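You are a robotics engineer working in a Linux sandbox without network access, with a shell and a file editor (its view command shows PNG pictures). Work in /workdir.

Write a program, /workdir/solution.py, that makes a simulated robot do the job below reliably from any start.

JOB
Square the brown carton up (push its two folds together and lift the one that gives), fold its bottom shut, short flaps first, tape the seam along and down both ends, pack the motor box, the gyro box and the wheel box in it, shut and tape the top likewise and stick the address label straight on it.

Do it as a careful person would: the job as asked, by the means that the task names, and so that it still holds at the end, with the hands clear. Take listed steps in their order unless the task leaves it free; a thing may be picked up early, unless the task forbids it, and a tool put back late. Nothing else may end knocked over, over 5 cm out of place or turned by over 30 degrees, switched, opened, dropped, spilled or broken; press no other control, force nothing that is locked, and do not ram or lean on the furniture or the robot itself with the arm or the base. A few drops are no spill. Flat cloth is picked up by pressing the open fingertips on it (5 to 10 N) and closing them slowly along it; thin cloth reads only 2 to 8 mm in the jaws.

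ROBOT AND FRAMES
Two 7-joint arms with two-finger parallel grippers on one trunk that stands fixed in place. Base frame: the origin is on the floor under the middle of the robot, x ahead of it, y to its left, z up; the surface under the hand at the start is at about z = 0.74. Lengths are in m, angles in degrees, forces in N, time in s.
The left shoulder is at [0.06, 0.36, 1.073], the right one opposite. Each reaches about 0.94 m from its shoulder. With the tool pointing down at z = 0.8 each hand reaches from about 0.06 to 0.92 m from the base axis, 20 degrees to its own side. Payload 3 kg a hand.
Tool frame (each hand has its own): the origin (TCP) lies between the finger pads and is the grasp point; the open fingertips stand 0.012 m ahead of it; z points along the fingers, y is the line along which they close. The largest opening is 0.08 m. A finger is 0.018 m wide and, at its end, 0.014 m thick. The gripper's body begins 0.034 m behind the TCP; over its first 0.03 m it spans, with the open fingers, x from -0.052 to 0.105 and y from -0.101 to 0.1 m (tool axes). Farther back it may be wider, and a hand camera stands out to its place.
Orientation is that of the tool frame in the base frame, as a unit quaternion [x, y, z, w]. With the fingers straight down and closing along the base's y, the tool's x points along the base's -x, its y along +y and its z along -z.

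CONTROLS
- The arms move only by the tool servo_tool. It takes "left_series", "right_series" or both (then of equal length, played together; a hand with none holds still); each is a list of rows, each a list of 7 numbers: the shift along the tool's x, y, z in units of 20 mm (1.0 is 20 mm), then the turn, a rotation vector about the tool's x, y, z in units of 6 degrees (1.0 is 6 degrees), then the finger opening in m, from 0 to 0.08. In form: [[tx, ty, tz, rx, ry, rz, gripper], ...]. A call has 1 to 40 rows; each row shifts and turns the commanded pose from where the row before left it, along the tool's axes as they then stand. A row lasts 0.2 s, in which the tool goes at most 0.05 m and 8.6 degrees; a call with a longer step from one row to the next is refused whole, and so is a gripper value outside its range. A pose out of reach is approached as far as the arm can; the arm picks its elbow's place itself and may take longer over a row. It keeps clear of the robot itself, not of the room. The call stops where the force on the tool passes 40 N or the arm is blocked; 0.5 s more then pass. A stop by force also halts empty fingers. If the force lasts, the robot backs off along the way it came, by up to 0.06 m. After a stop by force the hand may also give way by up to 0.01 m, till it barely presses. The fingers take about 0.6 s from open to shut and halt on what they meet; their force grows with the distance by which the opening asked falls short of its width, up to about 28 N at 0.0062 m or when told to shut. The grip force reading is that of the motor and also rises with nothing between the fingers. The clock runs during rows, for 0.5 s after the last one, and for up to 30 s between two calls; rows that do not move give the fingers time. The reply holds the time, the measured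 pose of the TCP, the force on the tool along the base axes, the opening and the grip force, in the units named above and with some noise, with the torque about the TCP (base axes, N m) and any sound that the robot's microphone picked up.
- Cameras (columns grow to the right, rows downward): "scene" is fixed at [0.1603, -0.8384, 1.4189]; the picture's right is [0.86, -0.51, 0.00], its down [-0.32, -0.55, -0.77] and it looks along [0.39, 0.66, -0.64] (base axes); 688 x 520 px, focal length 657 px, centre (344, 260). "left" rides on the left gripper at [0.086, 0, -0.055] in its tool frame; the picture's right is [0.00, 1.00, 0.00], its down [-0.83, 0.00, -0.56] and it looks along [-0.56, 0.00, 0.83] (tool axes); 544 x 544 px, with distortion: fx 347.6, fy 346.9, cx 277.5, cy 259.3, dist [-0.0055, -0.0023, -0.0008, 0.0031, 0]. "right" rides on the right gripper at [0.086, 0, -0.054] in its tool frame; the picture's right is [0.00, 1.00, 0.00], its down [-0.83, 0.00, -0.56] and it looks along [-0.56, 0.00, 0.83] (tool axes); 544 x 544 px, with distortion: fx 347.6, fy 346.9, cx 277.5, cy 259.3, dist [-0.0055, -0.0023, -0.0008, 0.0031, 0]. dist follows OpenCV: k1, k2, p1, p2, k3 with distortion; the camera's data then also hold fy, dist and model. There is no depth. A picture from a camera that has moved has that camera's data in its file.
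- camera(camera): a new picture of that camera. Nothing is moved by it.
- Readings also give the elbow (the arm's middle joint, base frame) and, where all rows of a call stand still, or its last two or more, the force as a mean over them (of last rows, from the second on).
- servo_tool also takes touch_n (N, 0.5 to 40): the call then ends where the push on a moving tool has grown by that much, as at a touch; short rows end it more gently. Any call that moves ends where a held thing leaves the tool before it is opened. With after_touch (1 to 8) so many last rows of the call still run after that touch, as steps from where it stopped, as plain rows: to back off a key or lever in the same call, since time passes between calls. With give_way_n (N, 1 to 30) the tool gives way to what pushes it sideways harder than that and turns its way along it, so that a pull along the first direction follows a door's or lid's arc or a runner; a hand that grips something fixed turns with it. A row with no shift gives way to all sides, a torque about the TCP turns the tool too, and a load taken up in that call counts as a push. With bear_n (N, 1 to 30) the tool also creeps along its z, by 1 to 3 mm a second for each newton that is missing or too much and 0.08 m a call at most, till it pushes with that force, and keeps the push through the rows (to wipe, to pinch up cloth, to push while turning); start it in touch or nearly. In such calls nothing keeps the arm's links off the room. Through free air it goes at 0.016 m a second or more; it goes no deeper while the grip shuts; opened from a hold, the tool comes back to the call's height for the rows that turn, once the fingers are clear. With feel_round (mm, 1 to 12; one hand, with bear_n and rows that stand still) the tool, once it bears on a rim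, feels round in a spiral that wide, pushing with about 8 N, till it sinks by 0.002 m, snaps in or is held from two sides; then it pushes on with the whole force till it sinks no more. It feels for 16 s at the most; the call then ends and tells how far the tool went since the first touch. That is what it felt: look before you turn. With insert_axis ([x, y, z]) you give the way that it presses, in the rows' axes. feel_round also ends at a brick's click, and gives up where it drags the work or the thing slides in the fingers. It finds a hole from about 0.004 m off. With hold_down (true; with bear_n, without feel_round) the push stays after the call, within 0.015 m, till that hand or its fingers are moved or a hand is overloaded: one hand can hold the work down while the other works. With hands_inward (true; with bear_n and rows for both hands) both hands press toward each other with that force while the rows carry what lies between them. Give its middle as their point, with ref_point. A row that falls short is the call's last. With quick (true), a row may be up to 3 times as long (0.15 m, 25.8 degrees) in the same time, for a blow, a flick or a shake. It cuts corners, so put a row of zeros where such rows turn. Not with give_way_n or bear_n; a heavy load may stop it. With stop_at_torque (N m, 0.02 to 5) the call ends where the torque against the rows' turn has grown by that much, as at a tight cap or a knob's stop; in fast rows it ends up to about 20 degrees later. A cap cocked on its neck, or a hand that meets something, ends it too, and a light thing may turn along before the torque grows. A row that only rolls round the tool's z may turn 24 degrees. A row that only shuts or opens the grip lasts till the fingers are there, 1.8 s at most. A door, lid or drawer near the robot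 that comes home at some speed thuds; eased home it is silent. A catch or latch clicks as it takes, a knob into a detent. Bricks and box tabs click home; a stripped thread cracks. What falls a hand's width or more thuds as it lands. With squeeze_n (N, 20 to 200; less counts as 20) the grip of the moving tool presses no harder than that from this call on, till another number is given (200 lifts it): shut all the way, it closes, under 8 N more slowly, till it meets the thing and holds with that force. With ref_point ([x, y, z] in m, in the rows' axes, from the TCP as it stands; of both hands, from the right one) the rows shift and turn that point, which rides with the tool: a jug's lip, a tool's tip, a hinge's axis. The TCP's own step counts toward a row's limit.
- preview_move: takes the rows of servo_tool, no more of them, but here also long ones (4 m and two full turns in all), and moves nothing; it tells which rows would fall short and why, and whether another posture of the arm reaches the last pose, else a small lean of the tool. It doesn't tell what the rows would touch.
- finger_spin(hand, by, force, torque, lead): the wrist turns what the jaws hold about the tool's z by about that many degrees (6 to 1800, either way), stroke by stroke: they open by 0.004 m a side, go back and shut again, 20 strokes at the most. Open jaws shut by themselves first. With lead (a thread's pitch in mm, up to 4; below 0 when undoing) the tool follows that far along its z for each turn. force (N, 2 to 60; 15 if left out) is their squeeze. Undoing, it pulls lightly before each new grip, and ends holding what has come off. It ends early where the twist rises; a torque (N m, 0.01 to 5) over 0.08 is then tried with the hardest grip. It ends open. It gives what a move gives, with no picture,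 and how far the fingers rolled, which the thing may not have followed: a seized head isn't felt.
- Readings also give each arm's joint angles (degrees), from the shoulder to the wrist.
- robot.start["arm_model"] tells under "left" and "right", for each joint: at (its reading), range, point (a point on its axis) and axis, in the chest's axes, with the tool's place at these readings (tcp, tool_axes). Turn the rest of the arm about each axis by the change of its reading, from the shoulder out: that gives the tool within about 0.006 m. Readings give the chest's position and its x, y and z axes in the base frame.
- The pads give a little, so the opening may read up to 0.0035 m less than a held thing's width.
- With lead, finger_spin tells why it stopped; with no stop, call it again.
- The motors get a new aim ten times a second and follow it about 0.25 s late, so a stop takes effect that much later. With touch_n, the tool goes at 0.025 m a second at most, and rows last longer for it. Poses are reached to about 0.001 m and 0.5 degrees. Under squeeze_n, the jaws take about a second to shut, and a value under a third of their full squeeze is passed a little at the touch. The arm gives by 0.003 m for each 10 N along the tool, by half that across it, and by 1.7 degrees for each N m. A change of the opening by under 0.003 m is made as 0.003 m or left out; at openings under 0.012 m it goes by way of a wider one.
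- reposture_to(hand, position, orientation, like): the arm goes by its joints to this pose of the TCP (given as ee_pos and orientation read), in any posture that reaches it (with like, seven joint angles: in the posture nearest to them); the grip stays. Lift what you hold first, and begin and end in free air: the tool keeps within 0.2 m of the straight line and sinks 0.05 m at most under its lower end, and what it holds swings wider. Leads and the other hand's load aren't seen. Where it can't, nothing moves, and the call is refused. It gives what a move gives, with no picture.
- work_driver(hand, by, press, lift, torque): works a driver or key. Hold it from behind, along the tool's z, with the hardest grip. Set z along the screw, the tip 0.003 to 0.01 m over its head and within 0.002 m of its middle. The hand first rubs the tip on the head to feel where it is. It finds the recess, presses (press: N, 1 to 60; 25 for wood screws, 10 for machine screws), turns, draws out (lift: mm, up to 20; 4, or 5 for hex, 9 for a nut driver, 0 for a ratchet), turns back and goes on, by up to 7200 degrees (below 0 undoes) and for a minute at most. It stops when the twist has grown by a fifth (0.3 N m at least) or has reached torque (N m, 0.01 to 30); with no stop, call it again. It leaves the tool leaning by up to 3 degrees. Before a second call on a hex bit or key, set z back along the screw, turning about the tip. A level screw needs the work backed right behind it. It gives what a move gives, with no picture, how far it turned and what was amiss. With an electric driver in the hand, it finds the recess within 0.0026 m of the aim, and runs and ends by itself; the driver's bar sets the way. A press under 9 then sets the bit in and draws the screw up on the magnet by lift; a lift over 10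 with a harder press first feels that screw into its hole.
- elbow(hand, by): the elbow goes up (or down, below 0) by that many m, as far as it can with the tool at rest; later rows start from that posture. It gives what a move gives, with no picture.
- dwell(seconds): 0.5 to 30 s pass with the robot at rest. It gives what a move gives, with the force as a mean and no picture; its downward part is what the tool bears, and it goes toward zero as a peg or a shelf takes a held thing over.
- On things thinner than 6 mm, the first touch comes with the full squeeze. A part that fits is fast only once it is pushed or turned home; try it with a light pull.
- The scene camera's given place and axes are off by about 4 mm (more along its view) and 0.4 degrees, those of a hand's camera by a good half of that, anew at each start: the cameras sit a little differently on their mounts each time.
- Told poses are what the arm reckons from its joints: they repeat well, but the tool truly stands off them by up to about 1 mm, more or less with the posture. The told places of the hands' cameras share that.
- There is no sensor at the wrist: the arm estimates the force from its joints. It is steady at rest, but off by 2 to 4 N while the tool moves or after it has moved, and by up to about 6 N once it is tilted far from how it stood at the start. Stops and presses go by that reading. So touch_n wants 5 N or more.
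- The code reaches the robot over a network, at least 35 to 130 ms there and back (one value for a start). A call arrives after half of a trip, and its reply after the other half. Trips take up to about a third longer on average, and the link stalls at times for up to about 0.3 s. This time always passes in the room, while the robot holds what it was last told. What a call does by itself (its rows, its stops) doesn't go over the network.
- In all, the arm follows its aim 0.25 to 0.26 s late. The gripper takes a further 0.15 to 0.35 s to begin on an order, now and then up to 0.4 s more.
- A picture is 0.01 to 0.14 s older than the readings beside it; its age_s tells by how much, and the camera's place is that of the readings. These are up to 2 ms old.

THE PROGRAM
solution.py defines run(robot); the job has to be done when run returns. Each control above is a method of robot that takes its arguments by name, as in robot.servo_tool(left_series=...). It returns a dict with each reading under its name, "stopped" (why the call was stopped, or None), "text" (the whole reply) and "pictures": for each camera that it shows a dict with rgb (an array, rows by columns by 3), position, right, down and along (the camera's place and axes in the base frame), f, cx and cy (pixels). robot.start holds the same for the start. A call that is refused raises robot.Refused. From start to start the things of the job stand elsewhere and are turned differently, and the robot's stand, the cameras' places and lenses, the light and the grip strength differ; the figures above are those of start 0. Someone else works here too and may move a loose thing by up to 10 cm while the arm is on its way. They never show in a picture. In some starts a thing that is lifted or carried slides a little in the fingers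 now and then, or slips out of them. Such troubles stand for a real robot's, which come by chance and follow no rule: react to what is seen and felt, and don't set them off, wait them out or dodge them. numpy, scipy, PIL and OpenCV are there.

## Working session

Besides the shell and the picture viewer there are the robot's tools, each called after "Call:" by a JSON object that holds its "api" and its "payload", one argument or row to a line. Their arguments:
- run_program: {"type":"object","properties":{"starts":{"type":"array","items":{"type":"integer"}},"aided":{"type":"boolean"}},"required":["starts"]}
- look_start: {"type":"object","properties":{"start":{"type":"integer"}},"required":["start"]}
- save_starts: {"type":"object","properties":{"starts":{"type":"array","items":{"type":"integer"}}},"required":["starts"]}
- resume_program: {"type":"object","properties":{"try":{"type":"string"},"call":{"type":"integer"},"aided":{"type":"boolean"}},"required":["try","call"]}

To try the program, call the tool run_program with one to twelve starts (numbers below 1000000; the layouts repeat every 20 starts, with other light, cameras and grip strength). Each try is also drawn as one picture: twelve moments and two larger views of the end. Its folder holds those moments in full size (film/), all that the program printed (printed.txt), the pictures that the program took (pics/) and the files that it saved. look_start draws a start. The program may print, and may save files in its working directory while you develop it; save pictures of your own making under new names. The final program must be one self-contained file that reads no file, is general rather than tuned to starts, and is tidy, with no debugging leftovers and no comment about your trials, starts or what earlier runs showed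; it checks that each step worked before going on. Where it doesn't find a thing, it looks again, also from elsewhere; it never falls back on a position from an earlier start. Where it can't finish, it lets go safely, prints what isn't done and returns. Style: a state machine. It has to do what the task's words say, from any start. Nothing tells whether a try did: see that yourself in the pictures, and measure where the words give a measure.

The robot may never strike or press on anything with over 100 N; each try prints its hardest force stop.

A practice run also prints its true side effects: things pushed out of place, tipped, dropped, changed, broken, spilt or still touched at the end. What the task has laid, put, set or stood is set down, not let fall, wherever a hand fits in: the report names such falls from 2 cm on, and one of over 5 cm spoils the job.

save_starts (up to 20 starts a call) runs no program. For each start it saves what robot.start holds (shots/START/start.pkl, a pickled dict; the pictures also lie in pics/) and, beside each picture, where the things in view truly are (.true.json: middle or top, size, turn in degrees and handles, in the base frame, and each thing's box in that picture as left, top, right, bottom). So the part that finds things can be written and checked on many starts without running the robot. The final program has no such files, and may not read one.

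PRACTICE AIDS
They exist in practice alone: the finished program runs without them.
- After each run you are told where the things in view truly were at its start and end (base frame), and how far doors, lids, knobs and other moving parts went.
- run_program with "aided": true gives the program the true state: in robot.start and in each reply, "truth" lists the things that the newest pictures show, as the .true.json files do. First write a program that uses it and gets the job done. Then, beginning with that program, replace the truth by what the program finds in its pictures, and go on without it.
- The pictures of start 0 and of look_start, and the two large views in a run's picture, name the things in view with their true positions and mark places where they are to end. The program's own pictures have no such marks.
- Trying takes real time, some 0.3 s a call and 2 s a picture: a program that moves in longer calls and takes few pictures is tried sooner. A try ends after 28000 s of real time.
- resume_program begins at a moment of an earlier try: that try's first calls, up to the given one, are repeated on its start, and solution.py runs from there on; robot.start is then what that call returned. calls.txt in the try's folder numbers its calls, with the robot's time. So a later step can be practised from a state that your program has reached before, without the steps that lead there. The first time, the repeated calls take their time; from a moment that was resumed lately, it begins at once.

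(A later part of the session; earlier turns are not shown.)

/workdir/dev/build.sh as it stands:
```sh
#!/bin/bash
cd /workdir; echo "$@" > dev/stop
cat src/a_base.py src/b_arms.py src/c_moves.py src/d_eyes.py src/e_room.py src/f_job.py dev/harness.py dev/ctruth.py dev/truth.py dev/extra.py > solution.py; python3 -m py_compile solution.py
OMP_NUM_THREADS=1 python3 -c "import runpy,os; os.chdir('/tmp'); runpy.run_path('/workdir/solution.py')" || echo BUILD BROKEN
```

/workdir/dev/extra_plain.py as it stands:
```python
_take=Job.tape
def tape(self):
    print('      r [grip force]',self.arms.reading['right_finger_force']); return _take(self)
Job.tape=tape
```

```bash
cd /workdir; for r in runs/173_* runs/174_*; do echo $r; cut -c1-220 $r/log.txt | grep -v "handle pt" | head -70; done | head -150
```

```text
runs/173_start367
resumed /workdir/runs/166_start367/ck_142_take_gun.pkl
   145 tape gun at 0.458 -0.466 10  q0.91
   148 tape gun at 0.460 -0.465 10 err   1.2  -0.9   0.6 q0.88
== <lambda> call 152 t=312
== put_gun_back call 153 t=313
#### LEAN 1 [ 45.  33. -60.] home [ 0.4604 -0.465   0.769 ] 10
   162 fit_shape: the tape gun was not found q0.00
put_gun_back: the tape gun was not found
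  165 t=336  l[0.440 0.240 1.078] F[-1 -1 1] g60.0 j4=144| r[0.513 -0.425 1.076] F[-1 -0 1] g79.7 j4=125|  bbf=53.2 fbf=53.3 lbf=92.8 lw=87.6 rbf=91.7 | C [0.505, -0.084, 0.853] yaw -163.0 tilt 90
      l [ 31 -27 -13 144  -6  62  23] elbow [0.01 0.41 1.39]
      r [-67 -16  55 125  10  76 -17] elbow [ 0.11 -0.3   1.39]
== find_gun call 166 t=337
   178 carton at 0.521 -0.151 18 flaps 90 90 90 90 (93 92 53 53) err  -2.0   1.0   1.1 sh 87.6 q0.85
   178 tape gun at 0.551 -0.748 94 votes 2481 q0.73
   178 tape gun at 0.722 -0.238 -91 votes 16284 q0.59
   178 fit_shape: the tape gun was not found q-0.14
   178 tape gun at 0.540 -0.706 81 votes 3612 q0.84
   178 tape gun at 0.540 -0.703 82 votes 3584 q0.83
   188 fit_shape: the tape gun was not found q-0.25
   188 tape gun at 0.723 -0.236 -91 votes 24295 q0.79
   188 fit_shape: the tape gun was not found q0.13
   188 fit_shape: the tape gun was not found q-0.30
   188 fit_shape: the tape gun was not found q-0.02
   FOUND on its back [ 0.7329 -0.2014  0.7665] -91 true [0.731, -0.201, 0.767] -92.0 176
   hemmed ([(array([ 0.7232, -0.2364]), -91), (array([ 0.5232, -0.3664]), -151)], np.float64(0.057999999999999996)) 1.0s
== find_gun call 194 t=393
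   206 carton at 0.521 -0.151 18 flaps 90 90 90 90 (93 92 53 53) err  -2.0   0.8   0.6 sh 87.6 q0.85
   206 tape gun at 0.547 -0.729 86 votes 693 q0.66
   206 tape gun at 0.525 -0.366 -150 votes 8045 q0.48
   206 tape gun at 0.557 -0.703 138 votes 718 q0.81
   206 tape gun at 0.556 -0.704 138 votes 716 q0.83
   206 tape gun at 0.556 -0.701 138 votes 717 q0.83
   216 fit_shape: the tape gun was not found q-0.30
   216 tape gun at 0.527 -0.366 -149 votes 17336 q0.68
   216 fit_shape: the tape gun was not found q-0.01
   216 fit_shape: the tape gun was not found q-0.47
   216 fit_shape: the tape gun was not found q-0.09
   FOUND on its back [ 0.5624 -0.3556  0.7665] -149 true [0.562, -0.353, 0.767] -151.0 176
   hemmed None 0.0s
== find_gun call 238 t=463
   250 carton at 0.522 -0.150 18 flaps 90 90 90 90 (93 92 53 53) err  -1.1   1.4   0.9 sh 87.6 q0.84
   250 tape gun at 0.547 -0.424 9 votes 23200 q0.69
   250 tape gun at 0.533 -0.408 44 votes 6319 q0.44
   250 tape gun at 0.544 -0.427 20 votes 10254 q0.58
   250 fit_shape: the tape gun was not found q0.46
   250 tape gun at 0.541 -0.429 21 votes 9140 q0.51
   260 tape gun at 0.547 -0.423 10 votes 61476 q0.87
   260 tape gun at 0.548 -0.420 31 votes 17764 q0.52
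   260 tape gun at 0.545 -0.433 17 votes 30201 q0.69
   260 fit_shape: the tape gun was not found q0.09
   260 tape gun at 0.545 -0.440 14 votes 29024 q0.66
   FOUND upright [ 0.5142 -0.438   0.769 ] 10 true [0.515, -0.438, 0.769] 9.0 0
== check_tape call 261 t=492
   266 carton at 0.524 -0.153 18 flaps 90 90 56 58 (93 92 53 53) err   0.2  -1.8   1.2 sh 87.6 q0.95
   273 carton at 0.524 -0.155 17 flaps 90 90 90 90 (94 92 90 90) err  -0.5  -1.6   0.1 sh 87.5 q0.91
   276 tape gun at 0.464 -0.464 10  q0.91
   279 tape gun at 0.467 -0.463 9 err   0.5  -0.0   0.4 q0.88
== put_gun_back call 283 t=540
   STOP 284 stopped in row 22 (right hand): the held thing left the tool; the commanded pose is now the measured one
   SOUND 284 ['thud']
staging a thing has slipped out of the fingers
#### LEAN 2 [ 56.   4. -67.] home [ 0.4665 -0.4632  0.769 ] 9
   293 fit_shape: the tape gun was not found q0.00
put_gun_back: the tape gun was not found
== find_gun call 294 t=563
   306 carton at 0.523 -0.152 19 flaps 90 90 90 90 (93 92 53 53) err  -1.9   1.2   0.8 sh 87.2 q0.84
   306 tape gun at 0.550 -0.749 92 votes 2416 q0.67
   306 tape gun at 0.729 -0.189 -88 votes 16763 q0.61
   306 fit_shape: the tape gun was not found q-0.00
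   306 tape gun at 0.540 -0.706 80 votes 3707 q0.84
runs/174_start367
resumed /workdir/runs/166_start367/ck_142_take_gun.pkl
   145 tape gun at 0.458 -0.466 10 err  -1.3  -1.2   0.6 q0.90
   148 tape gun at 0.460 -0.465 10 err   1.1  -0.9   0.6 q0.88
== <lambda> call 152 t=312
== put_gun_back call 153 t=313
#### LEAN 1 [ 34.  -9. -54.] home [ 0.4603 -0.4649  0.769 ] 10
   164 fit_shape: the tape gun was not found q-0.47
put_gun_back: the tape gun was not found
  167 t=336  l[0.440 0.240 1.080] F[-2 -0 1] g60.0 j4=144| r[0.513 -0.425 1.075] F[-2 -1 -1] g79.9 j4=126|  bbf=53.2 fbf=53.3 lbf=92.8 lw=87.1 rbf=91.7 | C [0.501, -0.077, 0.853] yaw -161.0 tilt 90
      l [ 17 -26   0 144   0  62  17] elbow [-0.    0.38  1.39]
      r [-50 -11  40 126   5  75 -13] elbow [ 0.1  -0.33  1.39]
== find_gun call 168 t=338
   180 carton at 0.518 -0.144 19 flaps 90 90 90 90 (93 92 53 53) err  -2.2   0.3   0.3 sh 87.1 q0.86
   180 tape gun at 0.618 -0.363 -2 votes 27708 q0.81
   180 tape gun at 0.620 -0.359 22 votes 7240 q0.49
   180 tape gun at 0.616 -0.374 5 votes 12641 q0.68
   180 tape gun at 0.624 -0.356 5 votes 9874 q0.48
   180 tape gun at 0.612 -0.374 5 votes 11606 q0.63
   190 tape gun at 0.619 -0.363 -2 votes 62112 q0.87
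   190 tape gun at 0.619 -0.360 20 votes 17700 q0.51
   190 tape gun at 0.615 -0.374 4 votes 30879 q0.69
   190 fit_shape: the tape gun was not found q0.09
   190 tape gun at 0.614 -0.379 3 votes 30813 q0.70
   FOUND upright [ 0.5834 -0.3707  0.769 ] -2 true [0.583, -0.37, 0.769] -2.0 0
   hemmed None 0.0s
== find_gun call 212 t=404
   223 carton at 0.519 -0.144 19 flaps 90 90 90 90 (93 92 53 53) err  -1.9   0.4  -0.0 sh 87.1 q0.86
   223 tape gun at 0.546 -0.423 10 votes 24917 q0.73
   223 tape gun at 0.546 -0.420 36 votes 9162 q0.58
   223 tape gun at 0.545 -0.425 21 votes 13635 q0.65
   223 fit_shape: the tape gun was not found q0.30
   223 tape gun at 0.538 -0.429 22 votes 11278 q0.53
   233 tape gun at 0.547 -0.423 10 votes 61230 q0.87
   233 tape gun at 0.546 -0.419 32 votes 17657 q0.52
   233 tape gun at 0.544 -0.433 16 votes 30105 q0.68
   233 fit_shape: the tape gun was not found q0.10
   233 tape gun at 0.543 -0.438 15 votes 28860 q0.66
   FOUND upright [ 0.5136 -0.4378  0.769 ] 10 true [0.514, -0.437, 0.769] 9.0 0
== check_tape call 234 t=432
   239 carton at 0.521 -0.146 20 flaps 90 90 84 80 (93 92 53 53) err  -0.1  -2.3   0.6 sh 87.1 q0.95
   243 tape gun at 0.464 -0.463 10 err  -1.3  -1.0   0.6 q0.91
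   246 tape gun at 0.466 -0.463 10 err   0.9  -0.9   0.7 q0.88
== put_gun_back call 250 t=460
   STOP 252 stopped in row 19 (right hand): the held thing left the tool; the commanded pose is now the measured one
   SOUND 252 ['thud']
staging a thing has slipped out of the fingers
#### LEAN 2 [ 33.   2. -79.] home [ 0.466  -0.4631  0.769 ] 10
   260 fit_shape: the tape gun was not found q0.00
put_gun_back: the tape gun was not found
== find_gun call 261 t=479
   272 carton at 0.473 -0.012 -32 flaps 90 90 90 90 (92 91 53 53) err  -3.5  -0.3  -0.3 sh 87.2 q0.68
   272 tape gun at 0.551 -0.749 84 votes 2341 q0.72
   272 tape gun at 0.633 -0.274 -29 votes 17242 q0.57
   272 tape gun at 0.540 -0.705 78 votes 3533 q0.80
   272 tape gun at 0.540 -0.706 80 votes 3542 q0.82
   272 tape gun at 0.539 -0.702 80 votes 3521 q0.80
   282 fit_shape: the tape gun was not found q-0.23
   282 tape gun at 0.634 -0.273 -28 votes 28683 q0.83
   282 fit_shape: the tape gun was not found q0.07
   282 fit_shape: the tape gun was not found q-0.46
   282 fit_shape: the tape gun was not found q-0.00
   FOUND on its back [ 0.6074 -0.2483  0.7665] -28 true [0.606, -0.249, 0.767] -29.0 176
   hemmed ([(array([ 0.6339, -0.2731]), -28), (array([ 0.5839, -0.2831]), -13)], np.float64(0.0691384387633061)) 1.2s
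== find_gun call 287 t=522
   299 carton at 0.473 -0.013 -32 flaps 90 90 90 90 (92 91 53 53) err  -3.4  -0.5  -0.2 sh 87.2 q0.93
   299 fit_shape: the tape gun was not found q-0.25
   299 tape gun at 0.585 -0.282 -13 votes 16598 q0.68
   299 fit_shape: the tape gun was not found q-0.01
   299 fit_shape: the tape gun was not found q-0.47
   299 fit_shape: the tape gun was not found q0.11
```

```bash
cd /workdir; diff dev/extra.py dev/extra_stage.py && echo same; echo 3 > dev/seed; sed -i 's/NTR=3/NTR=2/' dev/extra.py; bash dev/build.sh; ls runs/166_start367/ck_350*
```

```text
same
runs/166_start367/ck_350_take_gun.pkl
```

Call:
{"api": "resume_program", "payload": {
  "try": "166_start367",
  "call": 350,
  "aided": true
}}

```text
start 367: the program crashed; ended at 729 s after 0 calls; force stops 0; side effects: parcel back top is still touched; parcel front top is still touched; picture: runs/175_start367/film.png
truly, at the start (base frame, m): motor box middle [0.399, 0.09, 0.758], turned -112.0 degrees; brown carton inside top [0.456, -0.182, 0.811], turned -34.0 degrees; gyro box middle [0.395, 0.19, 0.753], turned -49.0 degrees; wheel box middle [0.516, 0.189, 0.755], turned 9.0 degrees; address label middle [0.607, 0.17, 0.815], turned -90.0 degrees; label feeder middle [0.645, 0.17, 0.777], turned -90.0 degrees; brown carton back bottom flap middle [0.546, -0.29, 0.75], turned to 0.0 degrees (shut 90.0, open 0.0); red tape gun middle [0.508, -0.439, 0.769], turned 9.0 degrees; brown carton back wall middle [0.59, -0.224, 0.75], turned to 178.0 degrees (shut 90.0, open 0.0); brown carton front bottom flap middle [0.434, -0.216, 0.742], turned to 0.0 degrees (shut 90.0, open 0.0); brown carton left bottom flap middle [0.413, -0.197, 0.748], turned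 to 0.0 degrees (shut 90.0, open 0.0); yellow video lead middle [0.68, 0.525, 0.743]; brown carton left wall middle [0.454, -0.134, 0.748], turned to 2.0 degrees (shut 90.0, open 0.0); brown carton back top flap middle [0.633, -0.158, 0.75], turned to 0.0 degrees (shut 90.0, open 0.0); yellow video plug middle [0.797, 0.502, 0.746], turned -90.0 degrees; brown carton front top flap middle [0.521, -0.084, 0.742], turned to 0.0 degrees (shut 90.0, open 0.0)
truly, at the end (base frame, m): brown carton middle [0.496, -0.085, 0.786], turned 19.0 degrees; address label middle [0.607, 0.17, 0.815], turned -90.0 degrees; brown carton left top flap middle [0.461, -0.17, 0.827], turned to 90.0 degrees (shut 90.0, open 0.0); brown carton left wall middle [0.429, -0.182, 0.786], turned to 88.5 degrees (shut 90.0, open 0.0); brown carton front top flap middle [0.507, -0.118, 0.831], turned to 90.3 degrees (shut 90.0, open 0.0); brown carton back top flap middle [0.533, -0.183, 0.831], turned to 90.3 degrees (shut 90.0, open 0.0); brown carton back wall middle [0.544, -0.215, 0.786], turned to 91.5 degrees (shut 90.0, open 0.0); brown carton right top flap middle [0.579, -0.131, 0.827], turned to 90.0 degrees (shut 90.0, open 0.0); brown carton front bottom flap middle [0.507, -0.118, 0.742], turned to 90.1 degrees (shut 90.0, open 0.0); brown carton back bottom flap middle [0.533, -0.183, 0.742], turned to 90.1 degrees (shut 90.0, open 0.0); brown carton right bottom flap middle [0.579, -0.131, 0.745], turned to 89.8 degrees (shut 90.0, open 0.0); brown carton right wall middle [0.612, -0.119, 0.786], turned to 88.5 degrees (shut 90.0, open 0.0); red tape gun middle [0.503, -0.44, 0.769], turned 10.0 degrees; carton leaflet middle [0.856, -0.268, 0.873], turned -88.0 degrees; label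 feeder middle [0.645, 0.17, 0.777], turned -90.0 degrees; new propeller middle [0.499, -0.56, 0.765], turned 0.0 degrees
truly, parts that move: brown carton back bottom flap turns from 90 (shut) to 0 (open) degrees: 0 at the start, 0 to 90.5 on the way, 90.1 at the end; brown carton back wall turns from 90 (shut) to 0 (open) degrees: 178 at the start, 91.5 to 178 on the way, 91.5 at the end; brown carton front bottom flap turns from 90 (shut) to 0 (open) degrees: 0 at the start, 0 to 90.6 on the way, 90.1 at the end; brown carton left bottom flap turns from 90 (shut) to 0 (open) degrees: 0 at the start, 0 to 96.2 on the way, 89.8 at the end; brown carton left wall turns from 90 (shut) to 0 (open) degrees: 2 at the start, 2 to 88.5 on the way, 88.5 at the end; brown carton back top flap turns from 90 (shut) to 0 (open) degrees: 0 at the start, -86.2 to 90.4 on the way, 90.3 at the end; brown carton front top flap turns from 90 (shut) to 0 (open) degrees: 0 at the start, -84.6 to 90.4 on the way, 90.3 at the end; brown carton right bottom flap turns from 90 (shut) to 0 (open) degrees: 92.6 at the start, 89.8 to 92.6 on the way, 89.8 at the end
Traceback (most recent call last):
  File "solution.py", line 2454, in run
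    job=Job(Spy(robot)); job.robot=job.arms.robot; SPY[0]=job.robot; job.robot.job=job; state=resume(job); first=state is not None; state=state or job.survey
                                                                                              ~~~~~~^^^^^
  File "solution.py", line 2381, in resume
    raise RuntimeError('no checkpoint')
RuntimeError: no checkpoint
```

```bash
cd /workdir; echo -n "166_start367/ck_350_take_gun.pkl" > dev/hint; cat dev/hint
```

```text
166_start367/ck_350_take_gun.pkl
```

Call:
{"api": "resume_program", "payload": {
  "try": "166_start367",
  "call": 350,
  "aided": true
}}

```text
start 367: the program ran to its end; ended at 1417 s after 424 calls; force stops 2, the hardest at 40 N; side effects: prop new was pushed out of place; picture: runs/176_start367/film.png
truly, at the start (base frame, m): motor box middle [0.399, 0.09, 0.758], turned -112.0 degrees; brown carton inside top [0.456, -0.182, 0.811], turned -34.0 degrees; gyro box middle [0.395, 0.19, 0.753], turned -49.0 degrees; wheel box middle [0.516, 0.189, 0.755], turned 9.0 degrees; address label middle [0.607, 0.17, 0.815], turned -90.0 degrees; label feeder middle [0.645, 0.17, 0.777], turned -90.0 degrees; brown carton back bottom flap middle [0.546, -0.29, 0.75], turned to 0.0 degrees (shut 90.0, open 0.0); red tape gun middle [0.508, -0.439, 0.769], turned 9.0 degrees; brown carton back wall middle [0.59, -0.224, 0.75], turned to 178.0 degrees (shut 90.0, open 0.0); brown carton front bottom flap middle [0.434, -0.216, 0.742], turned to 0.0 degrees (shut 90.0, open 0.0); brown carton left bottom flap middle [0.413, -0.197, 0.748], turned to 0.0 degrees (shut 90.0, open 0.0); yellow video lead middle [0.68, 0.525, 0.743]; brown carton left wall middle [0.454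, -0.134, 0.748], turned to 2.0 degrees (shut 90.0, open 0.0); brown carton back top flap middle [0.633, -0.158, 0.75], turned to 0.0 degrees (shut 90.0, open 0.0); yellow video plug middle [0.797, 0.502, 0.746], turned -90.0 degrees; brown carton front top flap middle [0.521, -0.084, 0.742], turned to 0.0 degrees (shut 90.0, open 0.0)
truly, at the end (base frame, m): brown carton middle [0.493, -0.083, 0.786], turned 21.0 degrees; motor box middle [0.485, -0.167, 0.765], turned -159.0 degrees; gyro box middle [0.483, -0.164, 0.796], turned -159.0 degrees; wheel box middle [0.561, -0.136, 0.762], turned 20.0 degrees; address label middle [0.607, 0.17, 0.815], turned -90.0 degrees; new propeller middle [0.499, -0.56, 0.765], turned -33.0 degrees; red tape gun middle [0.515, -0.446, 0.769], turned 11.0 degrees; thick washer middle [0.404, -0.652, 0.751], turned 90.0 degrees; label feeder middle [0.645, 0.17, 0.777], turned -90.0 degrees; knurled nut middle [0.404, -0.704, 0.753], turned 90.0 degrees; spinner cone middle [0.404, -0.764, 0.771], turned 90.0 degrees; brown carton back top flap middle [0.536, -0.186, 0.852], turned to 52.3 degrees (shut 90.0, open 0.0); brown carton front top flap middle [0.503, -0.108, 0.852], turned to 52.1 degrees (shut 90.0, open 0.0); brown carton left top flap middle [0.46, -0.168, 0.828], turned to 87.9 degrees (shut 90.0, open 0.0); brown carton back wall middle [0.545, -0.212, 0.786], turned to 91.5 degrees (shut 90.0, open 0.0); brown carton left wall middle [0.429, -0.181, 0.786], turned to 88.5 degrees (shut 90.0, open 0.0)
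truly, parts that move: brown carton back bottom flap turns from 90 (shut) to 0 (open) degrees: 0 at the start, 0 to 90.1 on the way, 90 at the end; brown carton back wall turns from 90 (shut) to 0 (open) degrees: 178 at the start, 91.5 to 178 on the way, 91.5 at the end; brown carton front bottom flap turns from 90 (shut) to 0 (open) degrees: 0 at the start, 0 to 90.1 on the way, 90 at the end; brown carton left bottom flap turns from 90 (shut) to 0 (open) degrees: 0 at the start, 0 to 89.7 on the way, 89.7 at the end; brown carton left wall turns from 90 (shut) to 0 (open) degrees: 2 at the start, 2 to 88.5 on the way, 88.5 at the end; brown carton back top flap turns from 90 (shut) to 0 (open) degrees: 0 at the start, 0 to 90.3 on the way, 52.3 at the end; brown carton front top flap turns from 90 (shut) to 0 (open) degrees: 0 at the start, 0 to 90.4 on the way, 52.1 at the end; brown carton left top flap turns from 90 (shut) to 0 (open) degrees: 90 at the start, 87.9 to 90 on the way, 87.9 at the end
```

```bash
cd /workdir; cut -c1-220 runs/176_start367/log.txt | grep -v "fit_shape\|votes" | head -90
```

```text
dt -2.2999999999999545 [ 0.0003 -0.0007  0.      0.0016 -0.0006 -0.0003]
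resumed /workdir/runs/166_start367/ck_350_take_gun.pkl
   353 tape gun at 0.453 -0.467 10 err  -1.4  -0.4   0.0 q0.91
   356 tape gun at 0.455 -0.466 10 err   0.9  -0.2   0.0 q0.87
   STOP 359 stopped in row 6 (right hand): the held thing left the tool; the commanded pose is now the measured one
take_gun: a thing has slipped out of the fingers
  363 t=747  l[0.464 -0.173 0.850] F[-4 1 6] g61.5 j4=112| r[0.487 -0.480 0.819] F[-3 1 -1] g0.0 j4=133|  bbf=90.1 btf=86.8 fbf=90.1 ftf=87.1 ltf=89.5 lw=88.5 rtf=89.5 | C [0.496, -0.086, 0.786] yaw 19.0 tilt 90
      l [ 42  34   8 112 -69  14  82] elbow [0.23 0.19 1.29]
      r [-63  26  42 133  -8  49 -25] elbow [ 0.2  -0.51  1.33]
== put_gun_back call 364 t=748
   369 tape gun at 0.454 -0.477 10 err  -1.2  -0.2   0.1 q0.91
== check_tape call 370 t=757
   375 carton at 0.521 -0.151 20 flaps 90 90 82 82 (88 88 52 52) err   0.3  -1.5   0.8 sh 88.5 q0.94
   380 tape gun at 0.455 -0.476 10 err  -0.6  -0.2  -0.1 q0.91
   383 tape gun at 0.456 -0.476 10 err   1.0   0.3  -0.1 q0.87
== put_gun_back call 387 t=786
#### LEAN 1 [ 18. -21. -65.] home [ 0.4564 -0.4757  0.769 ] 10
put_gun_back: the tape gun was not found
== find_gun call 398 t=809
   409 carton at 0.519 -0.150 20 flaps 90 90 90 90 (88 88 52 63) err  -1.3   0.5   0.6 sh 88.5 q0.81
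   FOUND upright [ 0.655  -0.2899  0.769 ] -76 true [0.644, -0.293, 0.805] -66.0 32
   hemmed ([(array([ 0.6726, -0.3218]), -76), (array([ 0.7126, -0.3618]), -76)], np.float64(0.0691384387633061)) 0.9s
== find_gun call 424 t=848
   435 carton at 0.518 -0.147 20 flaps 90 90 90 90 (88 88 52 52) err  -0.7   0.4   0.4 sh 88.5 q0.89
   FOUND upright [ 0.6637 -0.3332  0.769 ] -63 true [0.664, -0.331, 0.769] -63.0 0
   hemmed ([(array([ 0.6877, -0.3606]), -63), (array([ 0.5477, -0.4106]), -18)], np.float64(0.0691384387633061)) 1.0s
== find_gun call 450 t=896
   462 carton at 0.518 -0.146 21 flaps 90 90 90 90 (88 88 52 52) err  -0.7   2.2   0.6 sh 88.5 q0.85
   FOUND upright [ 0.5321 -0.3837  0.769 ] -31 true [0.533, -0.383, 0.769] -31.0 0
   hemmed ([(array([ 0.567, -0.394]), -31), (array([ 0.517, -0.394]), -16)], np.float64(0.0691384387633061)) 0.8s
== find_gun call 477 t=940
   489 carton at 0.518 -0.147 21 flaps 90 90 90 90 (88 88 52 52) err  -0.2   1.1   0.7 sh 88.5 q0.87
   FOUND upright [ 0.4858 -0.3894  0.769 ] -22 true [0.487, -0.389, 0.769] -22.0 0
   hemmed None 0.0s
      502 handle pt [-37.  -0.  -5.] dist 37.1 centre [-129.   18.  -25.] world dir [ 0.98 -0.19  0.  ] gap 21.9 F 19.3 z 0.771
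      505 handle pt [-18.   0.  36.] dist 40.7 centre [-67.  18. 116.] world dir [ 0.37  0.04 -0.93] gap 21.9 F 20.8 z 1.186
      508 handle pt [-12.   1.  39.] dist 40.9 centre [-49.  18. 126.] world dir [ 0.34  0.24 -0.91] gap 21.9 F 20.8 z 1.079
      511 handle pt [-16.   1.  38.] dist 41.4 centre [-58.  18. 122.] world dir [ 0.41  0.25 -0.88] gap 21.9 F 20.5 z 1.079
      514 handle pt [-15.   1.  39.] dist 41.9 centre [-57.  18. 122.] world dir [ 0.41  0.25 -0.88] gap 21.9 F 20.5 z 1.006
      517 handle pt [-44.   1.  -5.] dist 44.3 centre [-135.   18.  -25.] world dir [0.94 0.35 0.  ] gap 21.9 F 20.9 z 0.774
== find_gun call 521 t=1006
   532 carton at 0.518 -0.147 21 flaps 90 90 90 90 (88 88 52 52) err  -0.8   0.3   0.5 sh 88.5 q0.89
   FOUND upright [ 0.5101 -0.448   0.769 ] 10 true [0.511, -0.447, 0.769] 10.0 0
== check_tape call 543 t=1034
   548 carton at 0.521 -0.149 21 flaps 90 90 84 84 (88 88 52 52) err   1.2  -1.6   1.0 sh 88.5 q0.94
   552 tape gun at 0.461 -0.474 11 err  -1.7  -0.5   0.5 q0.91
   555 tape gun at 0.463 -0.474 11 err   0.4  -0.6   0.5 q0.87
== put_gun_back call 559 t=1064
#### LEAN 2 [ 17. -20. -51.] home [ 0.463  -0.4736  0.769 ] 11
put_gun_back: the tape gun was not found
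== find_gun call 570 t=1086
   581 carton at 0.518 -0.147 21 flaps 90 90 90 90 (88 88 52 60) err  -0.3   1.0   0.6 sh 88.5 q0.81
find_gun: the tape gun was not found
  584 t=1096  l[0.440 0.240 1.079] F[-0 -2 2] g80.1 j4=144| r[0.440 -0.519 1.081] F[-4 -1 1] g79.9 j4=142|  btf=60.1 ftf=52.1 ltf=87.9 lw=88.5 | C [0.493, -0.083, 0.786] yaw 20.0 tilt 90
      l [ 13 -26   4 144   2  63  15] elbow [-0.01  0.37  1.39]
      r [-26 -24   3 142   1  62 -24] elbow [ 0.01 -0.33  1.39]
== free_gun call 585 t=1100
   LEANING handle pt [ 0.5768 -0.2376  0.8483] yaw -51 slant 21 q0.82 true [[0.58, -0.237, 0.844]] [0.644, -0.294, 0.803] -52.0 30 0.6s
   LEANING handle pt [ 0.5782 -0.2384  0.8468] yaw -51 slant 23 q0.87 true [[0.58, -0.237, 0.844]] [0.644, -0.294, 0.803] -52.0 30 0.5s
      609 handle pt [31. -0. 25.] dist 40.2 centre [107. -16.  81.] world dir [ 0.69 -0.59 -0.42] gap 31.6 F 17.5 z 0.861
      612 handle pt [-3. -0. 45.] dist 44.9 centre [ 13. -18. 137.] world dir [ 0.37 -0.17 -0.91] gap 21.9 F 21.0 z 1.185
   STOP 615 stopped in row 19 (right hand): the held thing left the tool; the commanded pose is now the measured one
   SOUND 615 ['thud']
      615 handle pt [ -58. -157.  379.] dist 414.7 centre [-52. -62. 387.] world dir [-0.92  0.35 -0.16] gap 17.9 F 0.1 z 1.187
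free_gun: a thing has slipped out of the fingers
  621 t=1147  l[0.441 0.240 1.079] F[-0 -1 1] g80.1 j4=144| r[0.585 -0.396 1.187] F[-4 -0 -1] g0.0 j4=112|  btf=52.3 ftf=52.1 ltf=87.9 rtf=87.9 | C [0.493, -0.083, 0.786] yaw 21.0 tilt 90
      l [ 12 -26   5 144   3  63  15] elbow [-0.01  0.37  1.39]
      r [-12  -9   8 112  -3  73 -68] elbow [ 0.09 -0.36  1.4 ]
== find_gun call 622 t=1148
   633 carton at 0.518 -0.147 21 flaps 90 90 90 90 (88 88 52 52) err  -0.7   0.6  -0.3 sh 88.5 q0.89
   FOUND on its rim [ 0.6952 -0.4105  0.7903] 160 true [0.685, -0.409, 0.801] 158.0 90
   hemmed ([(array([ 0.6612, -0.3984]), 160), (array([ 0.5512, -0.4684]), 175)], np.float64(0.011403411844343533)) 0.6s
   STOP 647 stopped in row 7 (right hand): the force on the tool passed its limit at 40 N (the readings are from after the stop); the commanded pose is now the measured one
== find_gun call 650 t=1208
   662 carton at 0.518 -0.145 20 flaps 90 90 90 90 (88 88 52 52) err  -0.6   2.4  -0.5 sh 88.5 q0.86
   FOUND on its back [ 0.5936 -0.5641  0.7665] 123 true [0.597, -0.563, 0.767] 122.0 176
   hemmed ([(array([ 0.5819, -0.5297]), 123), (array([ 0.4119, -0.4097]), -177)], np.float64(0.06913843876330614)) 0.8s
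== find_gun call 678 t=1262
   690 carton at 0.518 -0.146 21 flaps 90 90 90 90 (88 88 52 52) err  -0.1   1.3  -0.1 sh 88.5 q0.87
   FOUND on its back [ 0.4615 -0.4578  0.7665] 143 true [0.465, -0.456, 0.767] 142.0 176
   hemmed ([(array([ 0.4388, -0.4295]), 143), (array([ 0.4488, -0.3295]), 173)], np.float64(0.0691384387633061)) 0.9s
   STOP 704 stopped in row 4 (right hand): the force on the tool passed its limit at 40 N (the readings are from after the stop); the commanded pose is now the measured one
== find_gun call 707 t=1320
   719 carton at 0.518 -0.147 21 flaps 90 90 90 90 (88 88 52 52) err  -0.8   0.6   0.1 sh 88.5 q0.89
   FOUND on its back [ 0.4892 -0.3469  0.7665] 173 true [0.491, -0.344, 0.767] 172.0 176
   hemmed None 0.0s
      732 handle pt [36.  1.  6.] dist 36.2 centre [128.  19.  20.] world dir [-0.95  0.31  0.06] gap 22.3 F 18.3 z 0.760
      735 handle pt [ 3.  1. 37.] dist 37.5 centre [ 17.  18. 129.] world dir [-0.33  0.22 -0.92] gap 21.9 F 21.5 z 1.186
      738 handle pt [ 2.  0. 37.] dist 37.2 centre [ 17.  18. 130.] world dir [-0.19  0.16 -0.97] gap 21.9 F 21.9 z 1.079
      741 handle pt [-18.   0.  37.] dist 41.5 centre [-50.  18. 125.] world dir [ 0.28  0.24 -0.93] gap 21.9 F 22.0 z 1.078
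```

```bash
cd /workdir; cp dev/extra_plain.py dev/extra.py; rm -f dev/hint; bash dev/final.sh; cp solution.py versions/v6_candidate.py
```

```text
unused: []
2297 lines; longest 125 ; over 130: 0
```

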